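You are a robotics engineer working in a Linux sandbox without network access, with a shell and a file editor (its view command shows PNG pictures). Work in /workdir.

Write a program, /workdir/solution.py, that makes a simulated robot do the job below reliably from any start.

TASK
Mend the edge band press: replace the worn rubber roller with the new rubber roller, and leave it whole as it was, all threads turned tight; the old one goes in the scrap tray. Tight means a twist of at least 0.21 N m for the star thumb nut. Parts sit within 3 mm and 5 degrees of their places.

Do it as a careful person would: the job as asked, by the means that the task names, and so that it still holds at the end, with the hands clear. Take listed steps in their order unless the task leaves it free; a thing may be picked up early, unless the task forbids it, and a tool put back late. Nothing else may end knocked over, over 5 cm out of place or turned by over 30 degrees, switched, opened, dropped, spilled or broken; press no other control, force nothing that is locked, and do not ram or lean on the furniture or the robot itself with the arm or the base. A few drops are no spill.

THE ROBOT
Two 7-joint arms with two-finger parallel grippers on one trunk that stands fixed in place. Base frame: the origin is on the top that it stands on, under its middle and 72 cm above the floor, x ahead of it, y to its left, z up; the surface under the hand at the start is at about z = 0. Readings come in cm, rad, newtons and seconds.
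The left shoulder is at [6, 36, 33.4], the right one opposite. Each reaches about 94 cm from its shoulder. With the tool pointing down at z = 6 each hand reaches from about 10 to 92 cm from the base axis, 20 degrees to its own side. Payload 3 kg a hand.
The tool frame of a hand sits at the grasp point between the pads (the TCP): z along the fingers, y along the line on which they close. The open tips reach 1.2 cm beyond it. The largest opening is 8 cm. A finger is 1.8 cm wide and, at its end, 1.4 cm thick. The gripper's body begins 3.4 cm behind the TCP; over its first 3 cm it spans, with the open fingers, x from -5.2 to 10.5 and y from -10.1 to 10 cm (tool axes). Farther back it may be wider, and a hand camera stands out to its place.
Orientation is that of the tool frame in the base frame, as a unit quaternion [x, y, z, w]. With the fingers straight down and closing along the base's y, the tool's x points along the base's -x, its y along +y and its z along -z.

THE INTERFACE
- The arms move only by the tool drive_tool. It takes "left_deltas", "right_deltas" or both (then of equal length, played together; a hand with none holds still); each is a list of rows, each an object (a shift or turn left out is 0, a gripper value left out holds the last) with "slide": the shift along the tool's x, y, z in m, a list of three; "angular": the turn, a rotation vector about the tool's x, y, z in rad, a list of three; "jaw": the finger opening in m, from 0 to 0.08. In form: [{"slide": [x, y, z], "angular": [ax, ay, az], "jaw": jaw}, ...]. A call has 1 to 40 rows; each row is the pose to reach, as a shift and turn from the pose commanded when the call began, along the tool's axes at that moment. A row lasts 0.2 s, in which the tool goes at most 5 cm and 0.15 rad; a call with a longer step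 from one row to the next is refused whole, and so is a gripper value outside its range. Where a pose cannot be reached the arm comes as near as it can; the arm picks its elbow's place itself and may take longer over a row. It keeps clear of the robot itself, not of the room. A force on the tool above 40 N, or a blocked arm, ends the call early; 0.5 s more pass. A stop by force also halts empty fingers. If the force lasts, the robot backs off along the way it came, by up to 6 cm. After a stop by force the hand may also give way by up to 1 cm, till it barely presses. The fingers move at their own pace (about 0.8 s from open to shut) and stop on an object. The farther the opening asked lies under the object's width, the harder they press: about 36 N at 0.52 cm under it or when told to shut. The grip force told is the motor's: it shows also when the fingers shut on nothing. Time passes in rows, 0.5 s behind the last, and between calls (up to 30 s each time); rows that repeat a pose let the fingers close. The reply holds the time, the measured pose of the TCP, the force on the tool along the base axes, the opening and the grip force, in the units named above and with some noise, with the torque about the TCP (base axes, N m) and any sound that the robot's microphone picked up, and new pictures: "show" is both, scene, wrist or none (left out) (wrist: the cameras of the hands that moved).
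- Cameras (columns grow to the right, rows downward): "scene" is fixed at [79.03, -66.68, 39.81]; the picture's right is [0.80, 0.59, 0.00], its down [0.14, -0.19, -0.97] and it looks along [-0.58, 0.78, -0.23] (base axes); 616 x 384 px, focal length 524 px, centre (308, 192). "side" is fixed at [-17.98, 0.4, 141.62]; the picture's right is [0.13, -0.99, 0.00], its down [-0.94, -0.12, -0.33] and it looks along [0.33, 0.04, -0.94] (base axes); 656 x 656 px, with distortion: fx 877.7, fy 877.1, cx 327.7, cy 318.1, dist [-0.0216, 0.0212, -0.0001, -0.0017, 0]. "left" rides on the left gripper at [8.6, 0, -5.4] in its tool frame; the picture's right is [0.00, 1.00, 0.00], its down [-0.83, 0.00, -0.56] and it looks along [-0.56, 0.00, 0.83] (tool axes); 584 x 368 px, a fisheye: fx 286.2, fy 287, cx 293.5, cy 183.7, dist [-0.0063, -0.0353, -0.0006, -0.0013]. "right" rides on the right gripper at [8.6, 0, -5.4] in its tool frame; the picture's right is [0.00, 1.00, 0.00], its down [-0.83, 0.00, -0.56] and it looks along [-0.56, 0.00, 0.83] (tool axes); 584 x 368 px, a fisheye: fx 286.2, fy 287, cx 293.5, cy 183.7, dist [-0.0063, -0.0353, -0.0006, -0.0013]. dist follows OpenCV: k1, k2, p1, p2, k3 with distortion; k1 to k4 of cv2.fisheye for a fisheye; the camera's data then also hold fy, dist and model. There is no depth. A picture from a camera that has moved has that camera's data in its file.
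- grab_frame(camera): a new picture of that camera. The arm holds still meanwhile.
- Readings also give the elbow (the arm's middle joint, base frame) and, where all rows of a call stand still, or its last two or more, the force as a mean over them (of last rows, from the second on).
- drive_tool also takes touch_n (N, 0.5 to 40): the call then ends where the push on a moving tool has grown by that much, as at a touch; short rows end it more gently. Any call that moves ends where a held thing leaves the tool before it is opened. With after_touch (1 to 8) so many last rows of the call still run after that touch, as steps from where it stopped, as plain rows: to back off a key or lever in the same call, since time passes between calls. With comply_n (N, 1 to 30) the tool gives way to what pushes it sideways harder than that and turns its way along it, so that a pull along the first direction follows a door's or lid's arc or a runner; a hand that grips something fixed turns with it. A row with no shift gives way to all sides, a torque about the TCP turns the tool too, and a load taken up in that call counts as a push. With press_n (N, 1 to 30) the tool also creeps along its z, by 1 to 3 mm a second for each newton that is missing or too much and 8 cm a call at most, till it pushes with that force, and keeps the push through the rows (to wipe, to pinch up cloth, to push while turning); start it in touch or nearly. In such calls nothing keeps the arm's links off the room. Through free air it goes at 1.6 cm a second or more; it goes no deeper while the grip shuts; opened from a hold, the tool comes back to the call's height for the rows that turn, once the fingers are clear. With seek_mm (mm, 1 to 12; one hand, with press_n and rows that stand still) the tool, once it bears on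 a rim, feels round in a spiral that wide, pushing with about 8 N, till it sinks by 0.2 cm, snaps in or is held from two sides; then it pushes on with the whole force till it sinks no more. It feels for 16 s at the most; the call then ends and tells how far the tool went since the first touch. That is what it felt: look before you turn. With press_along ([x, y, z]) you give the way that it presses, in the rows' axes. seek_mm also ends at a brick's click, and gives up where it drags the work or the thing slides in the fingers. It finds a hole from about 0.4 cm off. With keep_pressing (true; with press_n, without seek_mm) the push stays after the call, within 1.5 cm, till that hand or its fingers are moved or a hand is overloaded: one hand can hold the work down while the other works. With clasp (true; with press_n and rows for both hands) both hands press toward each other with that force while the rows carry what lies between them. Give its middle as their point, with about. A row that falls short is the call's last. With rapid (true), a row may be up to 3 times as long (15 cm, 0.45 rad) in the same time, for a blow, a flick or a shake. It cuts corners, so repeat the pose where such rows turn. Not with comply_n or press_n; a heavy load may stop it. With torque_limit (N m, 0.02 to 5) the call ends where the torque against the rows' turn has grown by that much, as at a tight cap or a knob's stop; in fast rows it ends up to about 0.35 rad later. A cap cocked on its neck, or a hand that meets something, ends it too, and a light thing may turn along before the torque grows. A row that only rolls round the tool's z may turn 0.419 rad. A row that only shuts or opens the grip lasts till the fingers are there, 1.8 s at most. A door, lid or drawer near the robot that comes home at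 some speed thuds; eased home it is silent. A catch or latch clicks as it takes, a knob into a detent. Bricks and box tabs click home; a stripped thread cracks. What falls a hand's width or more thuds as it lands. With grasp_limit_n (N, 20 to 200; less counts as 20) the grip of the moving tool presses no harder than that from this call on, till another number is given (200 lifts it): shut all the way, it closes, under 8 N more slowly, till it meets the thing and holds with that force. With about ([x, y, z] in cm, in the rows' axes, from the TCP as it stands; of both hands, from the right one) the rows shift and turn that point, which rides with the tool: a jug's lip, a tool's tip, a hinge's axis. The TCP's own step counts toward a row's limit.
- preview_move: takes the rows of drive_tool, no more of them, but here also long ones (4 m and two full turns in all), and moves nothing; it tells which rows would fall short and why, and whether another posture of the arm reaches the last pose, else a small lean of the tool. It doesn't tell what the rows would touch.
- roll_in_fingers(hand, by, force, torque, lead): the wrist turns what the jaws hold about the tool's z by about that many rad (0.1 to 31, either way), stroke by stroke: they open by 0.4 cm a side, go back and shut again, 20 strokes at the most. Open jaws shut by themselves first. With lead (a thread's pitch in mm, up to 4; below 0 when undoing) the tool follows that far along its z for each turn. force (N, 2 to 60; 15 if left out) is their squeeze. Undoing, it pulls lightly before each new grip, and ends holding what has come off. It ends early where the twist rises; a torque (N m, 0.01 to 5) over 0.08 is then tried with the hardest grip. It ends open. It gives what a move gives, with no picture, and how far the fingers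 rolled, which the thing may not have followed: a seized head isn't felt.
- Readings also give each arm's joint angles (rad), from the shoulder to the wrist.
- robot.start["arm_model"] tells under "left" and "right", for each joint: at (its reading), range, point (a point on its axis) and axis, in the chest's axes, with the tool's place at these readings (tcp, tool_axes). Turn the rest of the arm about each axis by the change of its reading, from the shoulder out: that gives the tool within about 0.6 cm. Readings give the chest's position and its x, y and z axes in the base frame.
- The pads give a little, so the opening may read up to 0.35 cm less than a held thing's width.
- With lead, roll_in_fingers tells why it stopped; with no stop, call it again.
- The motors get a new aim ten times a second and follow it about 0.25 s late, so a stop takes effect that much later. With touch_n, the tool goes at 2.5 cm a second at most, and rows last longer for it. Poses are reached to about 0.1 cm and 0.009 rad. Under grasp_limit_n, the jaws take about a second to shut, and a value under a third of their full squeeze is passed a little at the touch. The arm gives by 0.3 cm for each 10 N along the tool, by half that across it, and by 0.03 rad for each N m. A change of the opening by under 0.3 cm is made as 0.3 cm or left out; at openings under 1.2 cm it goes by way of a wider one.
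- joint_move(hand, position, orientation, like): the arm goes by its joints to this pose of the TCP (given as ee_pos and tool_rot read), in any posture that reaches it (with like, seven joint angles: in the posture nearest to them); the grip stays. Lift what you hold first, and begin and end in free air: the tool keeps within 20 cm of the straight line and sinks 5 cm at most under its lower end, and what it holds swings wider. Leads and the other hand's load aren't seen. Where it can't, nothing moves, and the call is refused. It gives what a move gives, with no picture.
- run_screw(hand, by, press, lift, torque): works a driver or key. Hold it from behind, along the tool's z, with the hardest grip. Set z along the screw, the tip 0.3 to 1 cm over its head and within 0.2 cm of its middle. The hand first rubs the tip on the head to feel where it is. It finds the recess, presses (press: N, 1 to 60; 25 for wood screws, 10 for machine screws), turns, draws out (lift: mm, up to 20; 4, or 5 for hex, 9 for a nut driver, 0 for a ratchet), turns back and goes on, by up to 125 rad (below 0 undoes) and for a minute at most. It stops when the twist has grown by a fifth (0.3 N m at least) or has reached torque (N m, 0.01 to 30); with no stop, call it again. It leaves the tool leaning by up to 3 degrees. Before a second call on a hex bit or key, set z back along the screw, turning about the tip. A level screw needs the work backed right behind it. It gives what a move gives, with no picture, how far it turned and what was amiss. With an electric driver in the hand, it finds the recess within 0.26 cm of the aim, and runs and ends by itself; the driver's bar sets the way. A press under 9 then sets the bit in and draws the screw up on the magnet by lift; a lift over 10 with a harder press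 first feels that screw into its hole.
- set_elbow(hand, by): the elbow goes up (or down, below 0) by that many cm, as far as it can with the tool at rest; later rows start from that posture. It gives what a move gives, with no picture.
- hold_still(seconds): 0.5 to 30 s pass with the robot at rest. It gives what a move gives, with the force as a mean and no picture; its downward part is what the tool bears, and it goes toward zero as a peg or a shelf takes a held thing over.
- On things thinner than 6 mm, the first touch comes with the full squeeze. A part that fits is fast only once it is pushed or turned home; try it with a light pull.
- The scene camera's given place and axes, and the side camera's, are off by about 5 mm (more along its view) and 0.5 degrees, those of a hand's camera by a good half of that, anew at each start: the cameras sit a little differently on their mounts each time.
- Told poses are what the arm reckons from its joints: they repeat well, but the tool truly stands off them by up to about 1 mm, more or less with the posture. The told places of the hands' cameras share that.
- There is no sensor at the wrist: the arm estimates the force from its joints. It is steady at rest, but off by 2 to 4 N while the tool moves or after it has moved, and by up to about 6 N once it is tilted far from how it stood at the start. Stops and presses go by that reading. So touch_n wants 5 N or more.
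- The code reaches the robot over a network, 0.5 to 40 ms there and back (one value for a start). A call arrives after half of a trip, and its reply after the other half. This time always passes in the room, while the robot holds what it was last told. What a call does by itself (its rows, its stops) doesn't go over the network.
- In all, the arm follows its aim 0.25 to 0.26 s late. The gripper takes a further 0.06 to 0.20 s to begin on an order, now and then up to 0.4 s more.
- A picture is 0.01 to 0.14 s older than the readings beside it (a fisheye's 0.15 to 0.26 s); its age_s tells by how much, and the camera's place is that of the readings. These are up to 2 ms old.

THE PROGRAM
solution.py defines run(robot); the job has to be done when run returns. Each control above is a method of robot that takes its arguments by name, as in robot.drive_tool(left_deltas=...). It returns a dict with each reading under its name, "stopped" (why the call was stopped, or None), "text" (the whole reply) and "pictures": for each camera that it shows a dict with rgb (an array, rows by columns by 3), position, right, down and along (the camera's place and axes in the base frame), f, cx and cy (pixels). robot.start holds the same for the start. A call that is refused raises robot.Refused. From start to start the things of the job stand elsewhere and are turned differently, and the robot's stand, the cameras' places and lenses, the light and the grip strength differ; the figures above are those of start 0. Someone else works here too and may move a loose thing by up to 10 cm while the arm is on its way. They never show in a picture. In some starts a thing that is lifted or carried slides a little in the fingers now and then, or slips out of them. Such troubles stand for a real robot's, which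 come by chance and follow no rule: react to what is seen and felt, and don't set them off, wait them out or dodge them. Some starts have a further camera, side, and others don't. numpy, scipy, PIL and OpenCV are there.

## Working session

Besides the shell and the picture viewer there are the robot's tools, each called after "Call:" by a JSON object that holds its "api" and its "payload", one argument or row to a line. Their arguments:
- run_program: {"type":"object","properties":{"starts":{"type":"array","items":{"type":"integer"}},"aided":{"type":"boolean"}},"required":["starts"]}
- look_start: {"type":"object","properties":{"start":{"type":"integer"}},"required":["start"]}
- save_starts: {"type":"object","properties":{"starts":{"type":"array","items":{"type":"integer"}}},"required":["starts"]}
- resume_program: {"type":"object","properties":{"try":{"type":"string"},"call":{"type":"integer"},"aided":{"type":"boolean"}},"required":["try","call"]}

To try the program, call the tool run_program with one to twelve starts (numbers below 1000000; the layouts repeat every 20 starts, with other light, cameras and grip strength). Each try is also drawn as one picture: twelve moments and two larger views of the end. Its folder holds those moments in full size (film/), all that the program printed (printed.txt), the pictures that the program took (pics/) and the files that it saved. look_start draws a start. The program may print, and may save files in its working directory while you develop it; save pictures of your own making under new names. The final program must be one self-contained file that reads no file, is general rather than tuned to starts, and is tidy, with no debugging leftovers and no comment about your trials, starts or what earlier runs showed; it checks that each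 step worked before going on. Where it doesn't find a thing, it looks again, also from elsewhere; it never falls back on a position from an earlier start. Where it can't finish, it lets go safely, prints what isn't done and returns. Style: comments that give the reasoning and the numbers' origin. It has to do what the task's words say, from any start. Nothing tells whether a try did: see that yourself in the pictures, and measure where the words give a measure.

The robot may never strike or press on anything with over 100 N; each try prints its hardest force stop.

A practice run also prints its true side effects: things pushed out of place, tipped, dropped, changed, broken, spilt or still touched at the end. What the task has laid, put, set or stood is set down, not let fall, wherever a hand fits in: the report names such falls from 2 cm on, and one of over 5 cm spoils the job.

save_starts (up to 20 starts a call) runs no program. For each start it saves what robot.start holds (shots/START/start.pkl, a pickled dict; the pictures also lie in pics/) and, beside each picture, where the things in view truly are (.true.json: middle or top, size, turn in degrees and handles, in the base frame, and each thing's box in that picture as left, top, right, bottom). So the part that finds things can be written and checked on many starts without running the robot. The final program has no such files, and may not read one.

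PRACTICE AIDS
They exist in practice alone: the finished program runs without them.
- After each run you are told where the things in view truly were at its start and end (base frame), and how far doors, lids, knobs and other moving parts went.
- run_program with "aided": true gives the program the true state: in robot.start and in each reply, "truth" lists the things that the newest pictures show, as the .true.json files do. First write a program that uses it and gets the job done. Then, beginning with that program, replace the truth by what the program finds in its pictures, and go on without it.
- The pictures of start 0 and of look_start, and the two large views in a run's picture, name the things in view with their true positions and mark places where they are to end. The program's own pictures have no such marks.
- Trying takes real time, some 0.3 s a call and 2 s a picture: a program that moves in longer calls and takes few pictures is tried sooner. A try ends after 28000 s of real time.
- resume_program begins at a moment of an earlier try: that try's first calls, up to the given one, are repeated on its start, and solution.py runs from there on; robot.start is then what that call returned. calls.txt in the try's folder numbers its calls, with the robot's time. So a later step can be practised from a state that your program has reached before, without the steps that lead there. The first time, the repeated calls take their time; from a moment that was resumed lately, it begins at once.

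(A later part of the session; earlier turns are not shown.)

```bash
cd /workdir; cat src/e_job.py; cat dev/hook.py; cat dev/build.sh; cat dev/exp_rock.py
```

```text
# ----------------------------------------------------------------- the job

PITCH = 0.125     # of the studs' thread
ENGAGED = 0.76    # length of thread in a tight nut, which makes 6.1 turns
STROKE = 4.7      # rad; as much as the wrist can turn in one go
# The job asks for 0.21 N m.  The torque reading is off by up to 0.1 N m, and the fingers
# slip on the star at about 0.5 N m.
TIGHT = 0.33
TRIES = 10


class Job(Workplace):

    # -- taking a part and putting it down

    def fits(self, arm, part, pos, rot, terrain, room):
        """Whether the open hand has room at a pose: (cost, height to add, opening), or None.

        It may go up to room higher.  A wide opening and a wide berth are preferred; the
        wide opening is for parts that are known only roughly.
        """
        if not arm.reaches(pos, rot):
            return None
        choices = [(1.5, 1.2), (1.4, 0.8), (1.2, 0.4), (0.8, 0.2)]
        if arm is self.left or part.state == 'askew':
            choices.insert(0, (3.0, 1.2))
        for rank, (extra, margin) in enumerate(choices):
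            opening = min(part.width + extra, 8.0)
            lack = max(0, 0.06 - terrain.clearance(pos + hand_cloud(opening) @ rot.T, margin))
            if lack <= room:
                return rank + 2 * lack, lack, opening
        return None

    def grasps(self, arm, part):
        """The poses at which an arm can take a part, the best first: (position, turn, opening)."""
        terrain, options = self.terrain(part), []
        for cost, pos, rot, room in part.holds():
            fit = self.fits(arm, part, pos, rot, terrain, room)
            if fit:
                cost += fit[0] + abs(arm.swing(pos, rot)) / 360
                if part.state == 'level' and part.seen_from is not None:
                    # A look tells less well how far off a part is than how far aside, so
                    # let the fingers, which centre it, close along the line of sight.
                    cost += abs(np.cos(np.radians(heading(rot) - part.seen_from)))
                options.append((cost, pos + fit[1] * UP, rot, fit[2]))
        return [option[1:] for option in sorted(options, key=lambda option: option[0])]

    def approach(self, arm, part, grasps):
        """Bring the open fingers down round a part, by the first grasp that the arm can follow."""
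        terrain = self.terrain()
        self.use(arm)
        for pos, rot, opening in grasps[:8]:
            if opening != arm.opening:
                arm.set_jaws(opening)
            if arm.travel(pos, rot, terrain):
                break
        else:
            raise Mishap(f'the {arm.side} hand cannot get at the {part.name}')
        stopped = arm.feel(pos + 0.6 * UP, rot, 0.5) and arm.feel(pos + 0.6 * UP, rot)
        if not stopped:
            arm.feel(pos + 0.3 * UP, rot)
            arm.feel(pos, rot, 0.15) and arm.feel(pos, rot, 0.15)
        if arm.pos[2] > pos[2] + 0.25:
            raise Mishap(f'something is in the way of the fingers at the {part.name}')

    def grip(self, arm, part):
        """Close on a part; 0.8 under its width the fingers press with their full force."""
        arm.set_jaws(part.width - 0.8)
        if not arm.grips() or arm.read('finger_gap') > part.width + 0.5:
            part.state = 'askew'
            raise Mishap(f'the fingers did not close on the {part.name} as they should')

    def hold(self, arm, part, pose):
        """Note that the part, at this pose, is now in the hand; the fingers have centred it."""
        offset = (pose.pos - arm.pos) @ arm.rot * (1, 0, 1)
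        rot = arm.rot.T @ pose.rot
        if not part.round:
            # They have also squared it up.
            side = np.sign(rot[1, 0]) * np.array([0.0, 1.0, 0.0])
            up = rot[:, 2] * (1, 0, 1) / length(rot[::2, 2])
            rot = np.c_[side, np.cross(up, side), up]
        arm.load, arm.part = part.at(offset, rot), part
        part.state = 'unknown'

    def lift_clear(self, arm, spare=0.0):
        """Raise the held part straight up off its pegs or from between its neighbours."""
        rise = -self.terrain().clearance(arm.carried().cloud(), 0.4)
        height, rot = arm.pos[2] + max(rise, 0) + 0.6 + spare, arm.rot
        for tilt in (6, -6, 9, -9):
            if not arm.feel_to(height, step=0.45):
                return
            # A tilted part wedges on its peg, the more so the harder it is pulled.  It comes
            # free when its low end is raised; which end that is, trying shows.
            arm.feel(arm.pos - 0.1 * UP)
            arm.feel(arm.pos + 0.8 * UP * (not arm.load.round), rot @ turn('y', tilt), 0.15)
        raise Mishap(f'the {arm.part.name} sticks')

    def pick(self, arm, part):
        if part in self.nuts and part.state == 'seated':
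            return self.unscrew(part)
        self.approach(arm, part, self.grasps(self.use(arm), part))
        self.grip(arm, part)
        self.hold(arm, part, part)
        return self.lift_clear(arm)

    def release(self, arm, opening, pose, state):
        """Open the fingers, note where the part is, and draw the hand up out of the way."""
        arm.part.put(pose, state)
        arm.let_go(opening)
        self.withdraw(arm)

    def withdraw(self, arm):
        hand = arm.pos + hand_cloud(arm.opening) @ arm.rot.T
        rise = 1.5 - self.terrain().clearance(hand, 1.8)
        if rise > 0:
            arm.follow([(arm.pos + rise * UP, arm.rot)], 1.5)

    def turns_for(self, arm):
        """The turns of the hand in which it may put down what it holds."""
        load = arm.load
        if not load.round:
            return [self.press.rot @ turn('z', flip) @ load.rot.T for flip in (0, 180)]
        tilt, lean = load.righting(load.rot[:, 2])
        # A cylinder as high as it is wide falls upright from up to 45 degrees; 30 is safe.
        if lean > 30 and load.EITHER_WAY_UP:
            tilt = np.clip(wrap(2 * (tilt + np.sign(tilt) * lean + 90)) / 2, -35, 50)
        return [down(yaw, tilt) for yaw in range(0, 360, 10)]

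    def placings(self, arm, middle, terrain):
        """Poses of the hand that bring the held part's middle there, the best first."""
        options = []
        for rot in self.turns_for(arm):
            pos = middle - rot @ arm.load.pos
            if arm.load.round and abs(arm.carried(pos, rot).rot[2, 2]) < 0.99:
                pos[2] -= terrain.clearance(arm.carried(pos, rot).cloud())
            # Where the fingertips reach lower than the part, it slides the last 3 mm itself.
            fit = self.fits(arm, arm.load, pos, rot, terrain, 0.4)
            if fit:
                options.append((fit[0] + abs(arm.swing(pos, rot)) / 360, pos + fit[1] * UP, rot, fit[2]))
        return sorted(options, key=lambda option: option[0])

    def set_down(self, arm, pos, rot, opening, terrain, spare=0.0):
        """Carry the part to a pose, lower it till it rests, and let go.  False if there is no way."""
        if not arm.travel(pos, rot, terrain, spare):
            return False
        if arm.pos[2] > pos[2] + spare + 1.5:
            arm.follow([(pos + (spare + 1.2) * UP, rot)], 1.2)
        arm.feel_to(pos[2] - 0.5, pos[2])
        # A part that has slid in the fingers touches earlier, but not by more than this.
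        if arm.pos[2] > pos[2] + 1.0:
            raise Mishap(f'something lies where the {arm.part.name} was to go')
        pose = arm.carried()
        level = abs(pose.rot[2, 2]) > 0.98 and (pose.EITHER_WAY_UP or pose.lean() < 90)
        if level:
            middle = np.r_[pose.pos[:2], terrain.height(pose.pos) + pose.half[2]]
            pose = pose.at(middle, np.eye(3) if pose.round else turn('z', heading(pose.rot)))
        self.release(arm, opening, pose, 'level' if level else 'askew')
        return True

    def lay_by(self, arm, spare=0.0):
        """Put the held part on the nearest bare piece of board that both hands can work at."""
        part, terrain = arm.part, self.terrain()
        upright = arm.load.rot[2, 2] < -0.95
        x, y = np.meshgrid(np.arange(7, 23, 0.5), np.arange(-34, 20.0))
        spots = np.c_[x.ravel(), y.ravel(), np.full(x.size, BOARD + part.half[2])]
        costs = np.hypot(*(spots[:, :2] - part.spot).T)
        if part.round and upright:
            costs += 30 * (np.abs(spots[:, 1]) < 16)  # keep off the long parts' way
        previews = 0
        for middle in self.press.world(spots[np.argsort(costs)]):
            footprint = part.at(middle, self.press.rot).cloud()
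            shared = part not in (self.worn, self.new) or self.left.near(middle)
            if (not self.right.near(middle) or not shared or terrain.height(footprint).min() < BOARD - 0.1
                    or terrain.height(footprint, 1.8 if upright else 4.0).max() > BOARD + 0.1):
                continue
            for cost, pos, rot, opening in self.placings(arm, middle, terrain)[::3][:4]:
                if cost < 2.6 and previews < 24:
                    previews += 1
                    if self.set_down(arm, pos, rot, opening, terrain, spare):
                        return
        raise Mishap(f'there is no free place for the {part.name}')

    def make_ready(self, part, arm):
        """See to it that the part stands level and well measured where this arm can take it."""
        for _ in range(5):
            if part.state != 'seated':
                self.locate(part)
            grasps = self.grasps(arm, part)
            if grasps and part.state != 'askew' and (part.round or self.central(part, grasps[0])):
                return
            self.move_aside(part)
        raise Mishap(f'the {part.name} will not stand')

    @staticmethod
    def central(part, grasp):
        return abs(part.local(grasp[0])[1]) < 0.5

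    def move_aside(self, part):
        first = self.arm_for(part.pos)
        arm = first if self.grasps(first, part) else self.left if first is self.right else self.right
        self.pick(arm, part)
        self.lay_by(arm)

    # -- the nuts

    def held_by_thread(self):
        """Pull lightly; if the nut does not come, let the pull off again."""
        arm = self.right
        start, rot = arm.pos, arm.rot
        held = arm.feel_to(start[2] + 0.9, start[2], step=0.15)
        if held:
            arm.follow([(start, rot)], 1.0)
        return held

    def unscrew(self, nut):
        arm = self.use(self.right)
        pos = nut.world([0, 0, nut.grip - nut.half[2] + ENGAGED * (nut.strokes == 0)])
        rot = down(arm.yaw_at(pos, arm.stroke_start(-STROKE)))
        loose = nut.width + 0.8
        self.approach(arm, nut, [(pos, rot, loose + 0.5)])
        self.grip(arm, nut)
        advance = 0.0
        for _ in range(nut.STROKES + 6):
            if nut.strokes == 0:
                self.hold(arm, nut, nut.at(nut.pos + ENGAGED * UP))
                if not self.held_by_thread():
                    return self.lift_clear(arm)
                arm.load, nut.state = None, 'seated'
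            if arm.stroke(-STROKE, (loose, advance)) or not arm.grips():
                nut.state = 'askew'
                raise Mishap('the nut could not be turned')
            nut.strokes = max(nut.strokes - 1, 0)
            advance = -PITCH * STROKE / (2 * np.pi)
        raise Mishap('the nut does not come off')

    def screw_on(self, nut):
        """Start the held nut on its stud and run it down.  False if the thread did not take."""
        arm, terrain = self.right, self.terrain()
        middle = self.seat_of(nut).pos + ENGAGED * UP
        rot = down(arm.yaw_at(middle, arm.stroke_start(STROKE)))
        pos = middle - rot @ arm.load.pos
        self.lower_onto_pegs(pos, rot, terrain, 0.25)
        # The fingers must not open before the thread holds the nut.
        for _ in range(2):
            arm.stroke(STROKE)
            if self.held_by_thread():
                break
            self.lift_clear(arm)
            self.lower_onto_pegs(pos, rot, terrain, -0.1)
        else:
            return False
        nut.put(self.seat_of(nut), 'seated')
        arm.load, nut.strokes = None, 1
        # Quick strokes up to a turn short of the seat.
        while nut.strokes < 7:
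            nut.strokes += 1
            if arm.stroke(STROKE, (nut.width + 0.8, PITCH * STROKE / (2 * np.pi)), torque_limit=0.45):
                break
        return True

    def tighten(self, nut):
        """Turn the nut in the fingers till the twist has risen to TIGHT twice running."""
        arm, turned, stops = self.right, nut.strokes * STROKE, 0
        nut.strokes = nut.STROKES
        for _ in range(7):
            stop = arm.call('roll_in_fingers', hand='right', by=8 if stops == 0 else 2, force=30,
                            lead=10 * PITCH, torque=TIGHT)
            turned += arm.reading['fingers rolled']
            stops = stops + 1 if 'twist' in stop else 0
            if stops == 2:
                break
        arm.set_jaws(nut.width + 1.5)
        self.withdraw(arm)
        if stops < 2:
            raise Mishap('the nut does not come tight')
        # It must have run down nearly its whole thread, or something under it sits high.
        if turned / (2 * np.pi) * PITCH < ENGAGED - 0.2:
            raise Mishap('the nut came tight too early')

    # -- building up

    def lower_onto_pegs(self, pos, rot, terrain, slack):
        """Lower the held part to its seat.  False if it stays more than slack above that."""
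        arm = self.right
        if not arm.travel(pos, rot, terrain):
            raise Mishap(f'the hand finds no way to the seat of the {arm.part.name}')
        for ledge in arm.load.ledges:
            arm.feel(pos + (ledge + 0.1) * UP, rot)
            arm.rock_down(pos + (ledge - 0.1) * UP, rot)
        arm.feel(np.r_[pos[:2], arm.pos[2] - 0.3], rot)
        arm.feel_to(pos[2] - 0.4, pos[2])
        for _ in range(4):
            if arm.pos[2] < pos[2] + slack:
                return True
            before = arm.pos[2]
            arm.seek()
            if arm.pos[2] > before - 0.15:
                break
        return arm.pos[2] < pos[2] + slack

    def slip_on(self, part):
        """Put the held part on its pegs.  False if it will not go down."""
        arm, terrain = self.right, self.terrain()
        seat = self.seat_of(part)
        options = self.placings(arm, seat.pos, terrain)
        if not options:
            raise Mishap(f'there is no room for the hand at the seat of the {part.name}')
        _, pos, rot, opening = options[0]
        # The lowest place at which a part can catch leaves its middle 0.7 above its seat.
        if not self.lower_onto_pegs(pos, rot, terrain, 0.55):
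            return False
        self.release(arm, opening, seat, 'seated')
        return True

    # -- the steps, each of which is tried again after a mishap

    def take_off(self, part, attempt):
        if part.state != 'seated':
            self.locate(part)
        self.move_aside(part)

    def stand_new_roller(self, part, attempt):
        self.make_ready(part, self.right)

    def scrap(self, part, attempt):
        for _ in range(4):
            self.locate(self.tray)
            if part.state != 'seated':
                self.locate(part)
                if self.tray.contains(part):
                    return
            arm = self.arm_for(self.tray.pos)
            if part.state == 'askew' or not self.grasps(arm, part) or (arm is self.left and part.state == 'seated'):
                self.move_aside(part)
                continue
            self.pick(arm, part)
            terrain = self.terrain()
            middle = np.r_[self.tray.pos[:2], terrain.height(self.tray.pos) + part.half[2]]
            options = self.placings(arm, middle, terrain)[:8]
            if not any(self.set_down(arm, *option[1:], terrain) for option in options):
                raise Mishap('the hand cannot get into the tray')
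        raise Mishap('the worn roller is not in the tray')

    def put_on(self, part, attempt):
        if attempt or not part.round or part is self.new or part in self.nuts:
            self.check_press()
        self.make_ready(part, self.right)
        self.pick(self.right, part)
        if not (self.screw_on(part) if part in self.nuts else self.slip_on(part)):
            raise Mishap(f'the {part.name} did not go on')
        if part in self.nuts:
            self.tighten(part)

    def recover(self, mishap):
        """Get both hands empty and clear after a mishap, and find what it has moved."""
        for _ in range(4):
            try:
                for arm in (self.right, self.left):
                    if arm.load:
                        self.get_rid_of_load(arm)
                    elif isinstance(mishap, Slip) and mishap.arm is arm:
                        # It has fallen about straight down.
                        pose = mishap.last_seen
                        ground = self.terrain().height(pose.pos) + pose.half[2]
                        arm.part.put(pose.at(np.r_[pose.pos[:2], min(ground, pose.pos[2])]), 'askew')
                    if arm.part and arm.pos[2] < 30:
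                        arm.set_jaws(max(arm.opening, arm.part.width + 1.2))
                    self.withdraw(arm)
                if not isinstance(mishap, Slip):
                    self.take_stock()
                return
            except Mishap as further:
                print(f'While recovering: {further}.')
                mishap = further

    def get_rid_of_load(self, arm):
        """Lay the held part by; failing that, lower it where it is till it rests."""
        try:
            # A long part may have turned in the fingers, so that one end hangs low.
            droop = 0 if arm.load.round else 2.0
            self.lift_clear(arm, droop)
            self.lay_by(arm, droop)
        except Slip:
            raise
        except Mishap:
            if arm.load:
                arm.feel_to(FINGERTIP)
                self.release(arm, arm.load.width + 1.2, arm.carried(), 'askew')

    def persist(self, step, part):
        for attempt in range(TRIES):
            try:
                if not attempt and part is not self.new:
                    self.take_stock()
                return step(part, attempt)
            except Mishap as mishap:
                print(f'Trying again, as {mishap}.')
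                self.recover(mishap)
        raise Stuck(f'the {part.name} could not be handled in {TRIES} tries')

    def steps(self):
        """What is to be done, in order: (what it achieves, the step, its part)."""
        above = self.stack[:-1]
        return [('new roller made ready', self.stand_new_roller, self.new),
                *((f'{part.name} taken off', self.take_off, part) for part in above),
                ('worn roller put in the scrap tray', self.scrap, self.worn),
                *((f'{part.name} put on', self.put_on, part) for part in (self.new, *above[::-1]))]

    def clear_hands(self):
        for arm in (self.right, self.left):
            try:
                if arm.load:
                    self.get_rid_of_load(arm)
                self.withdraw(arm)
                arm.park(self.terrain())
            except Mishap as mishap:
                print(f'While clearing the hands: {mishap}.')


def run(robot):
    job = Job(robot)
    to_do = job.steps()
    try:
        job.survey()
        while to_do:
            job.persist(*to_do[0][1:])
            to_do.pop(0)
        print('The press is mended, and the worn roller is in the scrap tray.')
    except (Stuck, Mishap, robot.Refused) as reason:
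        print(f'Stopped, as {reason}.  Not done: {", ".join(step[0] for step in to_do)}.')
    job.clear_hands()


# ===================== development hook (not part of the final program)
import pickle as _pk, time as _time, traceback as _tb, builtins as _bi
_LOG = open('log.txt', 'w')
def _log(*a): _bi.print(*a, file=_LOG, flush=True)
_said = []
def print(*a):
    _log('SAY', *a); _said.append(' '.join(map(str, a)))
_NAMES = {'star nut': 'star thumb nut', 'yoke': 'roller yoke', 'worn roller': 'worn rubber roller', 'new roller': 'new rubber roller'}
class _Proxy:
    def __init__(s, r): s.r, s.start, s.Refused, s.n, s.truth, s.t = r, r.start, r.Refused, 0, None, 0
    def __getattr__(s, name):
        def f(**k):
            s.n += 1
            try: r = getattr(s.r, name)(**k)
            except s.r.Refused as e:
                _log(s.n, name, 'REFUSED', e); raise
            s.text = r['text']
            h = k.get('hand') or ('left' if 'left_deltas' in k else 'right')
            if name == 'grab_frame':
                s.truth = r.get('truth'); _log(s.n, 'pic', k['camera'])
            elif name == 'hold_still': pass
            elif name == 'preview_move':
                if 'short' in r['text']: _log(s.n, 'preview', r['text'].split('(', 1)[1][:110])
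            else:
                s.t = r['time']; R = Rotation.from_quat(r[h + '_tool_rot']).as_matrix()
                rows = k.get(h + '_deltas', [])
                _log(s.n, 't%.0f' % s.t, name[:5], h[0], len(rows), 'T' if 'touch_n' in k else '', r[h + '_ee_pos'], 'yaw %.2f z(%.3f %.3f)' % (heading(R), R[0, 2], R[1, 2]),
                     'F', r[h + '_force'], 'gap', r[h + '_finger_gap'], 'q', r[h + '_joint angles'][::6], 'el', [round(x) for x in r[h + '_elbow']], (r['stopped'] or '')[-150:-45].split('hand): ')[-1][:60] if name == 'drive_tool' else (r['stopped'], r.get('fingers rolled')), r.get('heard') or '')
            return r
        return f
def _true(px, part, near=None):
    c = [t for t in px.truth or [] if t['name'] == _NAMES.get(part.name, part.name) and 'centre' in t]
    return min(c, key=lambda t: length(np.array(t['centre']) - (part.pos if near is None else near)), default=None)
def _wrap(cls, name, after):
    old = getattr(cls, name)
    def new(self, *a, **k):
        r = old(self, *a, **k); after(self, r, *a); return r
    setattr(cls, name, new)
_run = run
def run(robot):
    px = _Proxy(robot); J = []
    def keep(job, view, arm, *a):
        if view is None: return _log('NOVIEW', np.round(a[0], 1), round(heading(a[1])))
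        _pk.dump((px.n, arm.side, view.picture, arm.mount, view.wood, None if job.press is None else (job.press.pos, job.press.rot),
                  [(p.pos, p.rot, p.state) for p in job.things], px.truth), open('v%04d.pkl' % px.n, 'wb'))
    _wrap(Workplace, 'view_from', keep)
    def ex(job, r, part):
        t = _true(px, part)
        _log('EXAM', part.name, r, part.state, np.round(part.pos, 2), 'lean %.0f yaw %.2f' % (part.lean(), heading(part.rot)), t and ('TRUE', t['centre'], t['tilt'], t['yaw'], 'err', np.round(part.pos - t['centre'], 2)))
    _wrap(Workplace, 'examine', ex)
    _wrap(Workplace, 'set_press', lambda job, r, p: _log('PRESS', np.round(p.pos[:2], 3), round(heading(p.rot), 3), np.round(job.right.mount[:3], 2), np.round(np.degrees(job.right.mount[3:]), 2)))
    _wrap(Workplace, 'best_pose', lambda job, r, *a: _log('BEST', round(r[0], 2), r[2]))
    old = Job.persist; oldr = Job.recover
    def recover(job, m):
        if 'short' in str(m) or 'stopped' in str(m): _log('TEXT', px.text[:900].replace('\n', ' | '))
        return oldr(job, m)
    Job.recover = recover
    def persist(job, step, part):
        _log('STEP', px.n, 't%.0f' % px.t, step.__name__, part.name); J[:] = [job]
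        return old(job, step, part)
    Job.persist = persist
    def inhand(job, tag):
        for arm in (job.right, job.left):
            if arm.load and 'truth' in robot.start:
                px.grab_frame(camera=arm.side); c = arm.carried(); t = _true(px, arm.part, c.pos)
                if t: _log('INHAND', tag, arm.part.name, np.round((np.array(t['centre']) - c.pos) @ arm.rot, 2), 'tilt', t['tilt'])
    _wrap(Job, 'lower_onto_pegs', lambda job, r, pos, *a: _log('LOWER', job.right.part.name, r, np.round(job.right.pos - pos, 2)))
    _wrap(Arm, 'seek', lambda arm, r: _log('SEEK', arm.pos))
    job_inhand[:] = [inhand]
    if '_extra' in globals(): _extra(px, J)
    try: _run(px)
    except Exception:
        _log(_tb.format_exc()); _bi.print(_tb.format_exc()[-700:])
    _bi.print(len(_said), 'messages; last:', _said[-1][:150] if _said else '')
job_inhand = []
#!/bin/sh
# build.sh [dev [extra.py]]
cd /workdir; cat src/*.py > solution.py
[ "$1" = dev ] && cat dev/hook.py $2 >> solution.py
python -c "import runpy,os; os.chdir('/tmp'); runpy.run_path('/workdir/solution.py')" && wc -l solution.py

_put_on = Job.put_on
def put_on(self, part, attempt):
    _put_on(self, part, attempt)
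    if part is not self.yoke or getattr(self, '_done', 0): return
    self._done = 1; arm = self.right
    for x, y, a in [(0.12, 0, 0), (0, 0.12, 0.3), (-0.1, -0.1, -0.3), (0, -0.12, 0.5), (0, 0.1, 1.3), (0, 0.1, -1.3)]:
        self.make_ready(part, arm); self.pick(arm, part); terrain = self.terrain(); seat = self.seat_of(part)
        _, pos, rot, opening = self.placings(arm, seat.pos, terrain)[0]
        _log('TEST', x, y, a)
        ledges = arm.load.ledges
        if abs(a) > 1: arm.load.ledges = ()
        ok = self.lower_onto_pegs(pos + rot @ (x, y, 0), turn('z', a) @ rot, terrain, 0.55)
        job_inhand[0](self, 'low')
        if ok: self.release(arm, opening, seat, 'seated')
        else: self.get_rid_of_load(arm); _log('RID', part.state)
    if part.state != 'seated': _put_on(self, part, attempt)
Job.put_on = put_on
```

```bash
cd /workdir; for s in 1 13 17; do echo == $s; grep -E "^(TEST|LOWER|SEEK|INHAND|RID|SAY|TEXT|NOVIEW)" runs/016_start$s/log.txt | cut -c1-150 | head -70; done
```

```text
== 1
LOWER new roller True [ 0.09  0.03 -0.05]
LOWER brass collar True [ 0.05  0.08 -0.04]
LOWER yoke True [ 0.01 -0.   -0.05]
TEST 0.12 0 0
LOWER yoke True [ 0.02  0.23 -0.4 ]
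INHAND low yoke [-0.05 -0.01 -0.34] tilt 0
TEST 0 0.12 0.3
LOWER yoke True [ 0.1   0.01 -0.04]
INHAND low yoke [-0.14 -0.05 -0.02] tilt 1
TEST -0.1 -0.1 -0.3
LOWER yoke True [ 0.03 -0.04  0.13]
INHAND low yoke [-0.2  -0.   -0.09] tilt 0
TEST 0 -0.12 0.5
SEEK [22.86 17.83 11.59]
LOWER yoke False [-0.03 -0.04  0.89]
INHAND low yoke [-0.19 -0.04 -0.01] tilt 5
RID askew
SAY Stopped, as the yoke is not to be found.  Not done: yoke put on, spacer sleeve put on, spacer sleeve put on, finger guard put on, star nut put on,
== 13
LOWER new roller True [-0.03 -0.03 -0.03]
LOWER brass collar True [-0.01  0.03 -0.01]
LOWER yoke True [ 0.02  0.01 -0.03]
TEST 0.12 0 0
LOWER yoke True [ 0.02  0.05 -0.03]
INHAND low yoke [-0.02  0.03 -0.  ] tilt 0
TEST 0 0.12 0.3
LOWER yoke True [ 0.07  0.1  -0.07]
INHAND low yoke [ 0.05  0.06 -0.02] tilt 1
TEST -0.1 -0.1 -0.3
SEEK [27.96 23.16 10.26]
LOWER yoke True [-0.05  0.08 -0.44]
INHAND low yoke [ 0.22  0.06 -0.43] tilt 0
TEST 0 -0.12 0.5
LOWER yoke True [-0.05  0.1  -0.07]
INHAND low yoke [-0.04 -0.02 -0.03] tilt 0
TEST 0 0.1 1.3
SEEK [27.73 22.81 13.53]
SEEK [27.71 22.8  13.45]
LOWER yoke False [-0.1  -0.22  2.75]
INHAND low yoke [-0.14  0.01 -0.05] tilt 9
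RID askew
SAY Trying again, as the yoke sticks.
SAY While recovering: the yoke slipped out of the fingers.
SAY Trying again, as the yoke sticks.
SAY Trying again, as the yoke slipped out of the fingers.
SAY Trying again, as the yoke sticks.
SAY While recovering: the yoke slipped out of the fingers.
LOWER yoke True [0.01 0.06 0.04]
LOWER spacer sleeve True [ 0.01  0.   -0.01]
LOWER spacer sleeve True [ 0.01 -0.    0.04]
LOWER finger guard True [0.   0.06 0.05]
LOWER star nut True [0.04 0.13 0.03]
LOWER star nut True [-0.02  0.12  0.07]
SAY The press is mended, and the worn roller is in the scrap tray.
== 17
SAY Trying again, as the new roller slipped out of the fingers.
LOWER new roller True [-0.06  0.03 -0.02]
LOWER brass collar True [-0.05  0.04 -0.01]
LOWER yoke True [-0.04  0.04  0.01]
TEST 0.12 0 0
LOWER yoke True [-0.01  0.02 -0.02]
INHAND low yoke [ 0.   -0.04  0.  ] tilt 0
TEST 0 0.12 0.3
LOWER yoke True [-0.01 -0.01  0.  ]
INHAND low yoke [ 0.08 -0.06  0.  ] tilt 0
TEST -0.1 -0.1 -0.3
SEEK [27.94  3.1  10.23]
LOWER yoke True [-0.12  0.04 -0.49]
INHAND low yoke [ 0.21 -0.06 -0.48] tilt 0
TEST 0 -0.12 0.5
SEEK [27.93  3.14 11.26]
SEEK [27.94  3.14 10.25]
LOWER yoke True [-0.14  0.09 -0.46]
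INHAND low yoke [ 0.1   0.04 -0.42] tilt 0
TEST 0 0.1 1.3
SEEK [27.85  2.82 13.47]
SEEK [27.94  2.8  13.3 ]
SEEK [27.97  2.78 13.25]
LOWER yoke False [ 0.1  -0.19  2.55]
INHAND low yoke [-0.05 -0.03 -0.1 ] tilt 10
RID askew
SAY Trying again, as the yoke sticks.
SAY While recovering: the yoke slipped out of the fingers.
LOWER yoke True [-0.01  0.04  0.12]
LOWER spacer sleeve True [-0.01  0.01  0.05]
SEEK [28.02 -6.84 11.6 ]
LOWER spacer sleeve True [-0.17 -0.03  0.  ]
LOWER finger guard True [-0.02  0.01  0.04]
SEEK [27.93 12.74 14.9 ]
LOWER star nut True [-0.05 -0.07  0.  ]
SEEK [27.92 -6.94 14.98]
LOWER star nut True [-0.16 -0.07  0.05]
SAY The press is mended, and the worn roller is in the scrap tray.
```

```bash
cd /workdir; ls runs/016_start0 | head -20; cat runs/016_start0/printed.txt | tail -20; for s in 0 1 13 17; do echo == $s; grep -nE "40 N|limit|blocked" runs/016_start$s/log.txt | cut -c1-230 | head -12; done
```

```text
calls.txt
film
film.png
log.txt
pics
printed.txt
solution.py
v0007.pkl
v0011.pkl
v0015.pkl
v0019.pkl
v0023.pkl
v0027.pkl
v0031.pkl
v0039.pkl
v0043.pkl
v0064.pkl
v0068.pkl
v0095.pkl
v0122.pkl
3 messages; last: The press is mended, and the worn roller is in the scrap tray.
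== 0
37:54 t71 drive l 5 T [33.03, -10.06, 5.25] yaw -159.72 z(-0.004 -0.003) F [0.8, -0.2, -3.0] gap 4.24 q [0.583, -1.435] el [23, 21, 57] the force on the tool passed its limit at 40 N (the readings 
347:412 t772 drive r 40  [23.13, 8.06, 13.87] yaw 89.51 z(-0.003 -0.003) F [-0.2, -0.1, 2.8] gap 2.78 q [0.387, -0.187] el [14, -26, 63] the force on the tool passed its limit at 40 N (the readings 
349:414 t777 drive r 40  [23.16, 8.09, 13.8] yaw 89.35 z(0.000 0.006) F [0.6, -0.8, 1.6] gap 2.78 q [0.389, -0.18] el [14, -26, 63] the force on the tool passed its limit at 40 N (the readings 
375:437 t826 drive r 40  [23.05, 8.03, 12.86] yaw 90.49 z(0.001 0.001) F [-1.7, 1.3, 1.1] gap 2.78 q [0.412, -0.164] el [15, -26, 63] the force on the tool passed its limit at 40 N (the readings 
545:618 t1096 drive r 2  [23.08, -1.71, 11.52] yaw 40.24 z(-0.004 -0.012) F [1.7, -3.0, 1.7] gap 1.94 q [-0.187, 0.372] el [9, -28, 65] the force on the tool passed its limit at 40 N (the readings 
== 1
== 13
293:343 t655 drive r 40  [28.02, 23.28, 12.88] yaw 90.00 z(0.006 0.011) F [-3.5, -3.3, 3.2] gap 2.77 q [0.764, -0.112] el [20, -17, 56] the force on the tool passed its limit at 40 N (the readings 
== 17
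350:414 t770 drive r 40  [28.01, 3.19, 12.87] yaw 90.00 z(0.000 0.003) F [-1.5, -2.2, 2.9] gap 2.77 q [0.435, -0.403] el [14, -27, 64] the force on the tool passed its limit at 40 N (the readings 
374:436 t817 drive r 40  [28.06, 3.2, 12.93] yaw 90.65 z(-0.001 0.010) F [1.1, -0.5, 0.3] gap 2.79 q [0.428, -0.429] el [14, -27, 64] the force on the tool passed its limit at 40 N (the readings 
```

```bash
cd /workdir; sed -n 20,60p runs/016_start0/log.txt | cut -c1-210; head -5 runs/016_start0/calls.txt | cut -c1-200; grep -n "54" runs/016_start0/calls.txt | head -3 | cut -c1-300
```

```text
33 t38 drive r 23  [55.96, -36.16, 53.84] yaw -0.11 z(0.002 0.002) F [0.2, 1.3, 1.1] gap 7.99 q [-0.41, -0.054] el [9, -34, 66]  
34 t40 joint r 0  [56.01, -36.02, 53.98] yaw -0.23 z(0.006 0.002) F [0.6, -1.9, 1.7] gap 7.99 q [0.653, 0.093] el [9, -39, 66] (None, None) 
35 t43 joint l 0  [41.41, 0.66, 54.0] yaw -45.13 z(0.001 0.002) F [-0.5, 0.2, 0.1] gap 7.99 q [0.787, -0.003] el [8, 34, 66] (None, None) 
37 t47 drive l 18  [16.58, -12.12, 13.48] yaw -45.13 z(0.001 0.002) F [0.2, 0.4, -0.5] gap 7.99 q [0.998, 0.658] el [11, 23, 63]  
39 pic left
41 t52 drive l 12  [15.5, -12.4, 13.41] yaw -119.74 z(-0.001 0.002) F [0.1, -0.3, -1.8] gap 7.99 q [0.829, -0.564] el [12, 23, 63]  
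43 pic left
BEST 0.98 level
EXAM new roller True level [ 15.88 -11.44   3.8 ] lean 0 yaw -2.46 ('TRUE', [15.7, -11.3, 3.8], 0, 124.0, 'err', array([ 0.18, -0.14, -0.  ]))
44 t57 drive l 2  [15.5, -12.4, 13.42] yaw -119.74 z(-0.001 0.002) F [0.2, -0.3, -1.7] gap 7.4 q [0.829, -0.564] el [12, 23, 63]  
46 t59 drive l 7  [15.9, -11.44, 8.52] yaw -159.83 z(-0.003 -0.005) F [1.1, -1.4, -0.6] gap 7.4 q [0.787, -1.143] el [15, 21, 61]  
47 t61 drive l 6 T [15.86, -11.46, 5.85] yaw -160.19 z(0.004 0.001) F [1.8, -1.6, -0.5] gap 7.4 q [0.845, -1.079] el [16, 19, 59]  
48 t62 drive l 2 T [15.85, -11.45, 5.45] yaw -160.30 z(0.004 0.001) F [2.1, -1.7, -1.7] gap 7.4 q [0.853, -1.07] el [16, 19, 59]  
49 t62 drive l 2 T [15.9, -11.41, 5.15] yaw -159.72 z(-0.004 -0.003) F [2.1, -0.3, -1.3] gap 7.4 q [0.85, -1.068] el [17, 19, 59]  
50 t64 drive l 2  [15.91, -11.4, 5.22] yaw -159.85 z(-0.004 -0.003) F [1.7, 0.5, -0.4] gap 4.24 q [0.848, -1.07] el [17, 19, 59]  
51 t65 drive l 2 T [15.91, -11.35, 5.76] yaw -159.72 z(-0.006 -0.001) F [0.3, -0.2, -3.4] gap 4.24 q [0.836, -1.08] el [16, 19, 59]  
53 t70 drive l 20  [33.03, -10.08, 6.21] yaw -159.85 z(-0.004 -0.003) F [2.1, -0.5, -1.7] gap 4.24 q [0.571, -1.449] el [22, 21, 58]  
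54 t71 drive l 5 T [33.03, -10.06, 5.25] yaw -159.72 z(-0.004 -0.003) F [0.8, -0.2, -3.0] gap 4.24 q [0.583, -1.435] el [23, 21, 57] the force on the tool passed its limit at 40 N (the readings 
55 t72 drive l 2  [33.03, -10.06, 5.24] yaw -159.72 z(-0.004 -0.003) F [0.7, -0.1, -2.0] gap 7.45 q [0.583, -1.435] el [23, 21, 57]  
56 t74 drive l 4  [33.0, -10.05, 8.5] yaw -159.72 z(-0.004 -0.003) F [1.5, -0.9, -0.4] gap 7.45 q [0.536, -1.477] el [21, 23, 59]  
58 t79 drive l 24  [56.11, 36.0, 54.0] yaw -0.00 z(0.000 -0.002) F [1.3, -0.8, -1.0] gap 7.45 q [-0.175, -0.023] el [9, 35, 66]  
59 t81 joint l 0  [55.96, 36.03, 53.98] yaw -0.11 z(-0.000 -0.002) F [0.3, -0.5, 0.2] gap 7.45 q [0.66, 0.089] el [9, 39, 66] (None, None) 
60 t84 joint r 0  [41.39, -0.68, 54.01] yaw 45.03 z(0.004 0.002) F [2.2, 1.8, 1.7] gap 7.99 q [0.808, 0.003] el [8, -34, 66] (None, None) 
62 t88 drive r 16  [33.48, -9.54, 13.44] yaw 45.03 z(0.001 -0.002) F [1.1, 0.7, 1.4] gap 7.99 q [0.752, -0.017] el [10, -32, 65]  
64 pic right
EXAM new roller True level [ 32.93 -10.26   3.8 ] lean 0 yaw -0.78 ('TRUE', [32.9, -10.1, 3.8], 0, 125.0, 'err', array([ 0.03, -0.16, -0.  ]))
STEP 64 t88 take_off star nut
66 t92 drive r 9  [32.11, -1.97, 35.99] yaw -0.14 z(-0.427 0.002) F [0.8, -0.3, 0.8] gap 7.99 q [0.716, 0.689] el [7, -34, 66]  
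68 pic right
69 t94 drive r 2  [32.12, -1.98, 35.99] yaw -0.14 z(-0.427 0.002) F [0.7, -0.5, 0.8] gap 4.51 q [0.716, 0.689] el [7, -34, 66]  
71 t97 drive r 9  [22.98, -1.94, 17.37] yaw -22.15 z(0.005 0.003) F [0.8, 0.1, 1.8] gap 4.51 q [0.728, 1.384] el [4, -33, 66]  
72 t98 drive r 6 T [22.98, -1.94, 14.8] yaw -22.73 z(-0.003 -0.004) F [1.4, 0.0, 2.1] gap 4.51 q [0.707, 1.415] el [6, -31, 66]  
73 t99 drive r 2 T [22.97, -1.87, 14.5] yaw -22.26 z(-0.003 -0.004) F [0.9, 0.5, 0.0] gap 4.51 q [0.705, 1.414] el [6, -31, 66]  
74 t100 drive r 3 T [23.02, -1.91, 14.17] yaw -22.26 z(0.003 0.004) F [1.1, -0.2, 2.7] gap 4.51 q [0.702, 1.424] el [7, -31, 66]  
75 t102 drive r 2  [23.01, -1.83, 14.18] yaw -22.60 z(0.005 0.003) F [3.0, 0.3, 0.3] gap 3.1 q [0.7, 1.431] el [7, -31, 66]  
76 t107 drive r 17  [22.86, -1.92, 14.24] yaw -116.66 z(0.000 0.000) F [-3.8, 0.9, 2.4] gap 3.13 q [1.054, -3.145] el [8, -32, 66]  
77 t114 drive r 28  [22.88, -1.93, 14.34] yaw -113.92 z(-0.003 0.001) F [-5.5, -0.4, 1.7] gap 3.08 q [1.004, -3.21] el [8, -32, 66]  
78 t122 drive r 28  [22.87, -1.88, 14.41] yaw -114.34 z(-0.002 0.003) F [-3.0, 2.6, 1.5] gap 3.08 q [0.979, -3.21] el [8, -32, 66]  
79 t129 drive r 28  [22.87, -1.91, 14.59] yaw -115.00 z(-0.001 0.002) F [-3.8, 0.6, 3.2] gap 3.05 q [0.956, -3.199] el [7, -32, 66]  
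80 t136 drive r 28  [22.87, -1.9, 14.66] yaw -114.91 z(-0.001 0.002) F [-3.1, 0.5, 7.2] gap 3.05 q [0.949, -3.201] el [7, -32, 66]  
81 t144 drive r 28  [22.89, -1.87, 14.73] yaw -115.16 z(-0.001 0.002) F [-5.0, 0.8, 3.7] gap 3.05 q [0.948, -3.196] el [7, -32, 66]  
1 0.1 s preview_move
2 2.0 s drive_tool
3 3.7 s joint_move
4 3.8 s preview_move
5 6.8 s drive_tool
54:54 71.2 s drive_tool
154:154 323.6 s drive_tool
172:172 354.1 s drive_tool
```

```bash
cd /workdir; n=$(grep -n "TEST 0 -0.12 0.5" runs/016_start1/log.txt | cut -d: -f1); sed -n "$n,+70p" runs/016_start1/log.txt | cut -c1-200
```

```text
TEST 0 -0.12 0.5
419 t789 drive r 2  [22.91, 17.86, 16.0] yaw 90.65 z(-0.003 0.006) F [-0.8, -0.9, -2.9] gap 2.79 q [0.552, -0.054] el [18, -22, 60]  
420 t790 drive r 3 T [22.92, 17.9, 15.15] yaw 91.30 z(0.006 -0.003) F [-0.4, -0.5, -2.4] gap 2.79 q [0.567, -0.044] el [18, -22, 60]  
421 t798 drive r 37  [22.86, 17.88, 14.74] yaw 90.65 z(-0.001 0.004) F [-1.7, -0.3, -1.9] gap 2.79 q [0.571, -0.033] el [19, -22, 60]  
422 t800 drive r 5 T [22.86, 17.82, 13.39] yaw 90.65 z(-0.001 0.004) F [-3.5, 0.9, -2.5] gap 2.79 q [0.586, -0.017] el [19, -21, 59]  
423 t808 drive r 37  [22.84, 17.89, 12.99] yaw 90.65 z(-0.001 -0.004) F [-2.3, -2.9, 0.4] gap 2.79 q [0.595, -0.012] el [19, -21, 59]  
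424 t809 drive r 4 T [22.83, 17.83, 12.38] yaw 90.65 z(-0.004 0.007) F [-2.2, -3.4, -1.8] gap 2.79 q [0.599, -0.007] el [20, -21, 59] the force on the tool changed by as much as was asked; the c 
425 t818 drive r 40  [22.87, 17.83, 11.72] yaw 90.65 z(0.001 0.010) F [-5.4, -7.2, 5.2] gap 2.79 q [0.613, 0.009] el [20, -20, 59]  
426 t819 drive r 2 T [22.87, 17.83, 11.7] yaw 90.81 z(0.001 0.010) F [-3.0, -2.7, -2.0] gap 2.79 q [0.611, 0.007] el [20, -20, 59] the force on the tool changed by as much as was asked; the c 
427 t820 drive r 5 T [22.87, 17.84, 11.69] yaw 90.81 z(0.001 0.010) F [-3.4, -3.6, 0.3] gap 2.79 q [0.613, 0.007] el [20, -20, 59] the force on the tool changed by as much as was asked; the c 
428 t821 drive r 7 T [22.87, 17.84, 11.68] yaw 90.65 z(0.001 0.010) F [-3.7, -3.6, 0.2] gap 2.79 q [0.613, 0.007] el [20, -20, 59] the force on the tool changed by as much as was asked; the c 
429 t826 drive r 2  [22.86, 17.83, 11.59] yaw 90.65 z(0.004 0.016) F [-1.1, -0.3, -1.4] gap 2.79 q [0.616, 0.012] el [20, -20, 59] it sank and bears again, or is held from two side 
SEEK [22.86 17.83 11.59]
LOWER yoke False [-0.03 -0.04  0.89]
430 pic right
INHAND low yoke [-0.19 -0.04 -0.01] tilt 5
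431 t827 drive r 14 T [22.86, 17.84, 11.62] yaw 90.65 z(0.006 0.011) F [-0.7, 0.5, -1.9] gap 2.79 q [0.618, 0.012] el [20, -20, 59] the force on the tool changed by as much as was asked; the c 
432 t828 drive r 31 T [22.86, 17.83, 11.62] yaw 90.65 z(0.006 0.014) F [-0.4, 0.7, -2.0] gap 2.79 q [0.618, 0.012] el [20, -20, 59] the force on the tool changed by as much as was asked; the c 
433 t829 drive r 1 T [22.86, 17.83, 11.62] yaw 90.65 z(0.006 0.014) F [-0.3, 0.6, -1.7] gap 2.79 q [0.618, 0.012] el [20, -20, 59]  
434 t830 drive r 6 T [22.86, 17.87, 11.64] yaw 90.49 z(0.002 -0.041) F [0.1, -0.7, -2.4] gap 2.79 q [0.635, 0.01] el [20, -20, 58] the force on the tool changed by as much as was asked; the c 
435 t832 drive r 14 T [22.85, 17.88, 11.65] yaw 90.49 z(0.002 -0.049) F [-0.1, -0.1, -2.0] gap 2.79 q [0.637, 0.009] el [20, -20, 58] the force on the tool changed by as much as was asked; the c 
436 t833 drive r 31 T [22.84, 17.89, 11.67] yaw 90.66 z(0.007 -0.052) F [-0.4, 0.1, -1.5] gap 2.79 q [0.642, 0.014] el [20, -20, 58] the force on the tool changed by as much as was asked; the c 
437 t833 drive r 1 T [22.84, 17.88, 11.67] yaw 90.66 z(0.007 -0.052) F [-0.2, 0.6, -1.3] gap 2.79 q [0.642, 0.014] el [20, -20, 58]  
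438 t835 drive r 6 T [22.83, 17.83, 11.67] yaw 90.65 z(0.001 0.018) F [-0.2, 1.0, -2.1] gap 2.79 q [0.616, 0.009] el [20, -20, 59] the force on the tool changed by as much as was asked; the c 
439 t836 drive r 14 T [22.86, 17.8, 11.65] yaw 90.64 z(0.004 0.030) F [0.3, 0.8, -4.0] gap 2.79 q [0.613, 0.009] el [20, -20, 59] the force on the tool changed by as much as was asked; the c 
440 t837 drive r 31 T [22.84, 17.82, 11.75] yaw 90.64 z(0.004 0.030) F [-0.5, 0.3, -1.6] gap 2.79 q [0.613, 0.007] el [20, -20, 59] the force on the tool changed by as much as was asked; the c 
441 t838 drive r 1 T [22.84, 17.82, 11.73] yaw 90.64 z(0.004 0.030) F [-0.7, -0.3, 0.6] gap 2.79 q [0.613, 0.007] el [20, -20, 59]  
442 t839 drive r 6 T [22.84, 17.91, 11.96] yaw 90.73 z(0.002 -0.086) F [-1.3, -0.2, -1.6] gap 2.79 q [0.649, 0.002] el [20, -20, 58] the force on the tool changed by as much as was asked; the c 
443 t840 drive r 14 T [22.84, 17.91, 12.09] yaw 90.81 z(0.002 -0.080) F [-1.0, -1.0, 0.0] gap 2.79 q [0.648, 0.0] el [20, -20, 58] the force on the tool changed by as much as was asked; the c 
444 t842 drive r 29 T [22.86, 17.89, 12.28] yaw 90.74 z(0.003 -0.082) F [-0.8, -0.2, -0.1] gap 2.79 q [0.646, -0.003] el [20, -20, 58] the force on the tool changed by as much as was asked; the c 
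445 t843 drive r 28 T [22.85, 17.9, 12.36] yaw 90.74 z(0.003 -0.082) F [-0.9, -1.2, 0.9] gap 2.79 q [0.644, -0.005] el [19, -20, 58] the force on the tool changed by as much as was asked; the c 
446 t844 drive r 1 T [22.85, 17.9, 12.36] yaw 90.74 z(0.003 -0.082) F [-0.9, -0.9, 0.3] gap 2.79 q [0.646, -0.005] el [19, -20, 58]  
447 t846 drive r 6 T [22.83, 17.74, 13.01] yaw 90.73 z(-0.002 0.165) F [-1.9, -4.9, -3.6] gap 2.79 q [0.553, -0.021] el [19, -22, 60]  
448 t848 drive r 40 T [22.84, 17.76, 11.43] yaw 90.83 z(-0.005 0.165) F [-1.4, -6.5, -3.1] gap 2.79 q [0.586, 0.005] el [20, -21, 59] the force on the tool changed by as much as was asked; the c 
449 t849 drive r 40 T [22.87, 17.77, 11.2] yaw 90.90 z(-0.004 0.166) F [-2.4, -5.1, -1.6] gap 2.79 q [0.592, 0.01] el [20, -21, 59] the force on the tool changed by as much as was asked; the c 
450 t850 drive r 40 T [22.83, 17.77, 10.73] yaw 90.72 z(0.000 0.165) F [-1.9, -6.7, -1.3] gap 2.79 q [0.609, 0.024] el [20, -21, 59] the force on the tool changed by as much as was asked; the c 
451 t851 drive r 40 T [22.83, 17.77, 10.73] yaw 90.72 z(0.000 0.165) F [-1.6, -6.6, -1.5] gap 2.79 q [0.609, 0.024] el [20, -21, 59] the force on the tool changed by as much as was asked; the c 
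452 t853 drive r 2  [22.83, 17.77, 10.72] yaw 90.72 z(0.000 0.165) F [-0.9, -0.3, -3.0] gap 3.98 q [0.609, 0.024] el [20, -21, 59]  
453 t854 drive r 3  [22.91, 17.89, 13.33] yaw 90.90 z(-0.004 0.172) F [-0.9, 1.0, -2.6] gap 3.98 q [0.548, -0.03] el [19, -22, 60]  
RID askew
455 t857 drive r 10  [23.38, 17.51, 22.81] yaw 150.45 z(0.005 0.003) F [-1.0, 0.5, -2.2] gap 3.98 q [0.253, -1.11] el [18, -26, 62]  
457 pic right
459 t862 drive r 12  [22.65, 17.21, 22.76] yaw 75.78 z(0.001 -0.002) F [-0.1, -0.3, -1.9] gap 3.98 q [0.452, 0.106] el [15, -25, 63]  
461 pic right
BEST 0.6 askew
EXAM yoke False askew [22.83 17.89  9.84] lean 9 yaw 0.74 ('TRUE', [22.9, 18.1, 9.8], 0, -90.0, 'err', array([-0.07, -0.21,  0.04]))
463 t866 drive r 12  [31.78, 7.82, 35.97] yaw 0.09 z(-0.420 0.002) F [-0.4, 0.6, -2.5] gap 3.98 q [0.267, 0.826] el [12, -29, 65]  
465 pic right
467 t873 drive r 22  [23.68, 17.46, 22.74] yaw 150.93 z(-0.006 -0.000) F [-0.1, -1.0, -1.7] gap 3.98 q [0.304, -1.159] el [17, -25, 62]  
469 pic right
471 t877 drive r 12  [22.85, 17.07, 22.69] yaw 76.03 z(0.001 -0.002) F [0.8, 0.3, -2.2] gap 3.98 q [0.494, 0.084] el [14, -25, 63]  
473 pic right
BEST 0.59 level
EXAM yoke False askew [23.03 17.81  9.8 ] lean 0 yaw 1.10 ('TRUE', [22.9, 18.1, 9.8], 0, -90.0, 'err', array([ 0.13, -0.29, -0.  ]))
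475 t882 drive r 12  [24.8, 17.91, 36.06] yaw -0.22 z(-0.420 0.001) F [-0.8, 0.9, -1.5] gap 3.98 q [0.49, 1.086] el [15, -26, 63]  
477 pic right
479 t889 drive r 26  [24.13, 18.51, 22.73] yaw -176.68 z(-0.000 0.002) F [-0.5, -0.4, -1.1] gap 3.98 q [0.216, -1.632] el [20, -25, 61]  
481 pic right
483 t894 drive r 12  [23.78, 17.77, 22.69] yaw 108.39 z(-0.003 0.002) F [-0.5, 0.6, -2.2] gap 3.98 q [0.398, -0.449] el [16, -25, 62]  
485 pic right
BEST 0.34 askew
EXAM yoke False askew [23.51 18.47  9.8 ] lean 0 yaw 3.29 ('TRUE', [22.9, 18.1, 9.8], 0, -90.0, 'err', array([ 0.61,  0.37, -0.  ]))
487 t899 drive r 16  [38.81, 19.95, 36.0] yaw -0.22 z(-0.425 0.001) F [-0.7, 0.3, -1.3] gap 3.98 q [0.532, 1.04] el [23, -21, 57]  
488 t900 joint r 0  [38.8, 19.98, 36.03] yaw -0.22 z(-0.427 0.001) F [0.1, 1.1, -1.6] gap 3.98 q [0.813, 0.937] el [20, -19, 58] (None, None) 
490 pic right
492 t904 drive r 9  [22.52, 17.48, 22.67] yaw 45.90 z(0.002 0.001) F [-0.1, -0.2, -1.3] gap 3.98 q [0.984, 0.517] el [11, -24, 63]  
494 pic right
496 t909 drive r 12  [23.39, 17.33, 22.73] yaw 120.51 z(-0.002 0.001) F [-0.6, -0.4, -1.9] gap 3.98 q [0.85, -0.78] el [12, -24, 63]  
498 pic right
BEST 0.58 level
EXAM yoke False askew [23.01 18.01  9.8 ] lean 0 yaw 0.69 ('TRUE', [22.9, 18.1, 9.8], 0, -90.0, 'err', array([ 0.11, -0.09, -0.  ]))
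```

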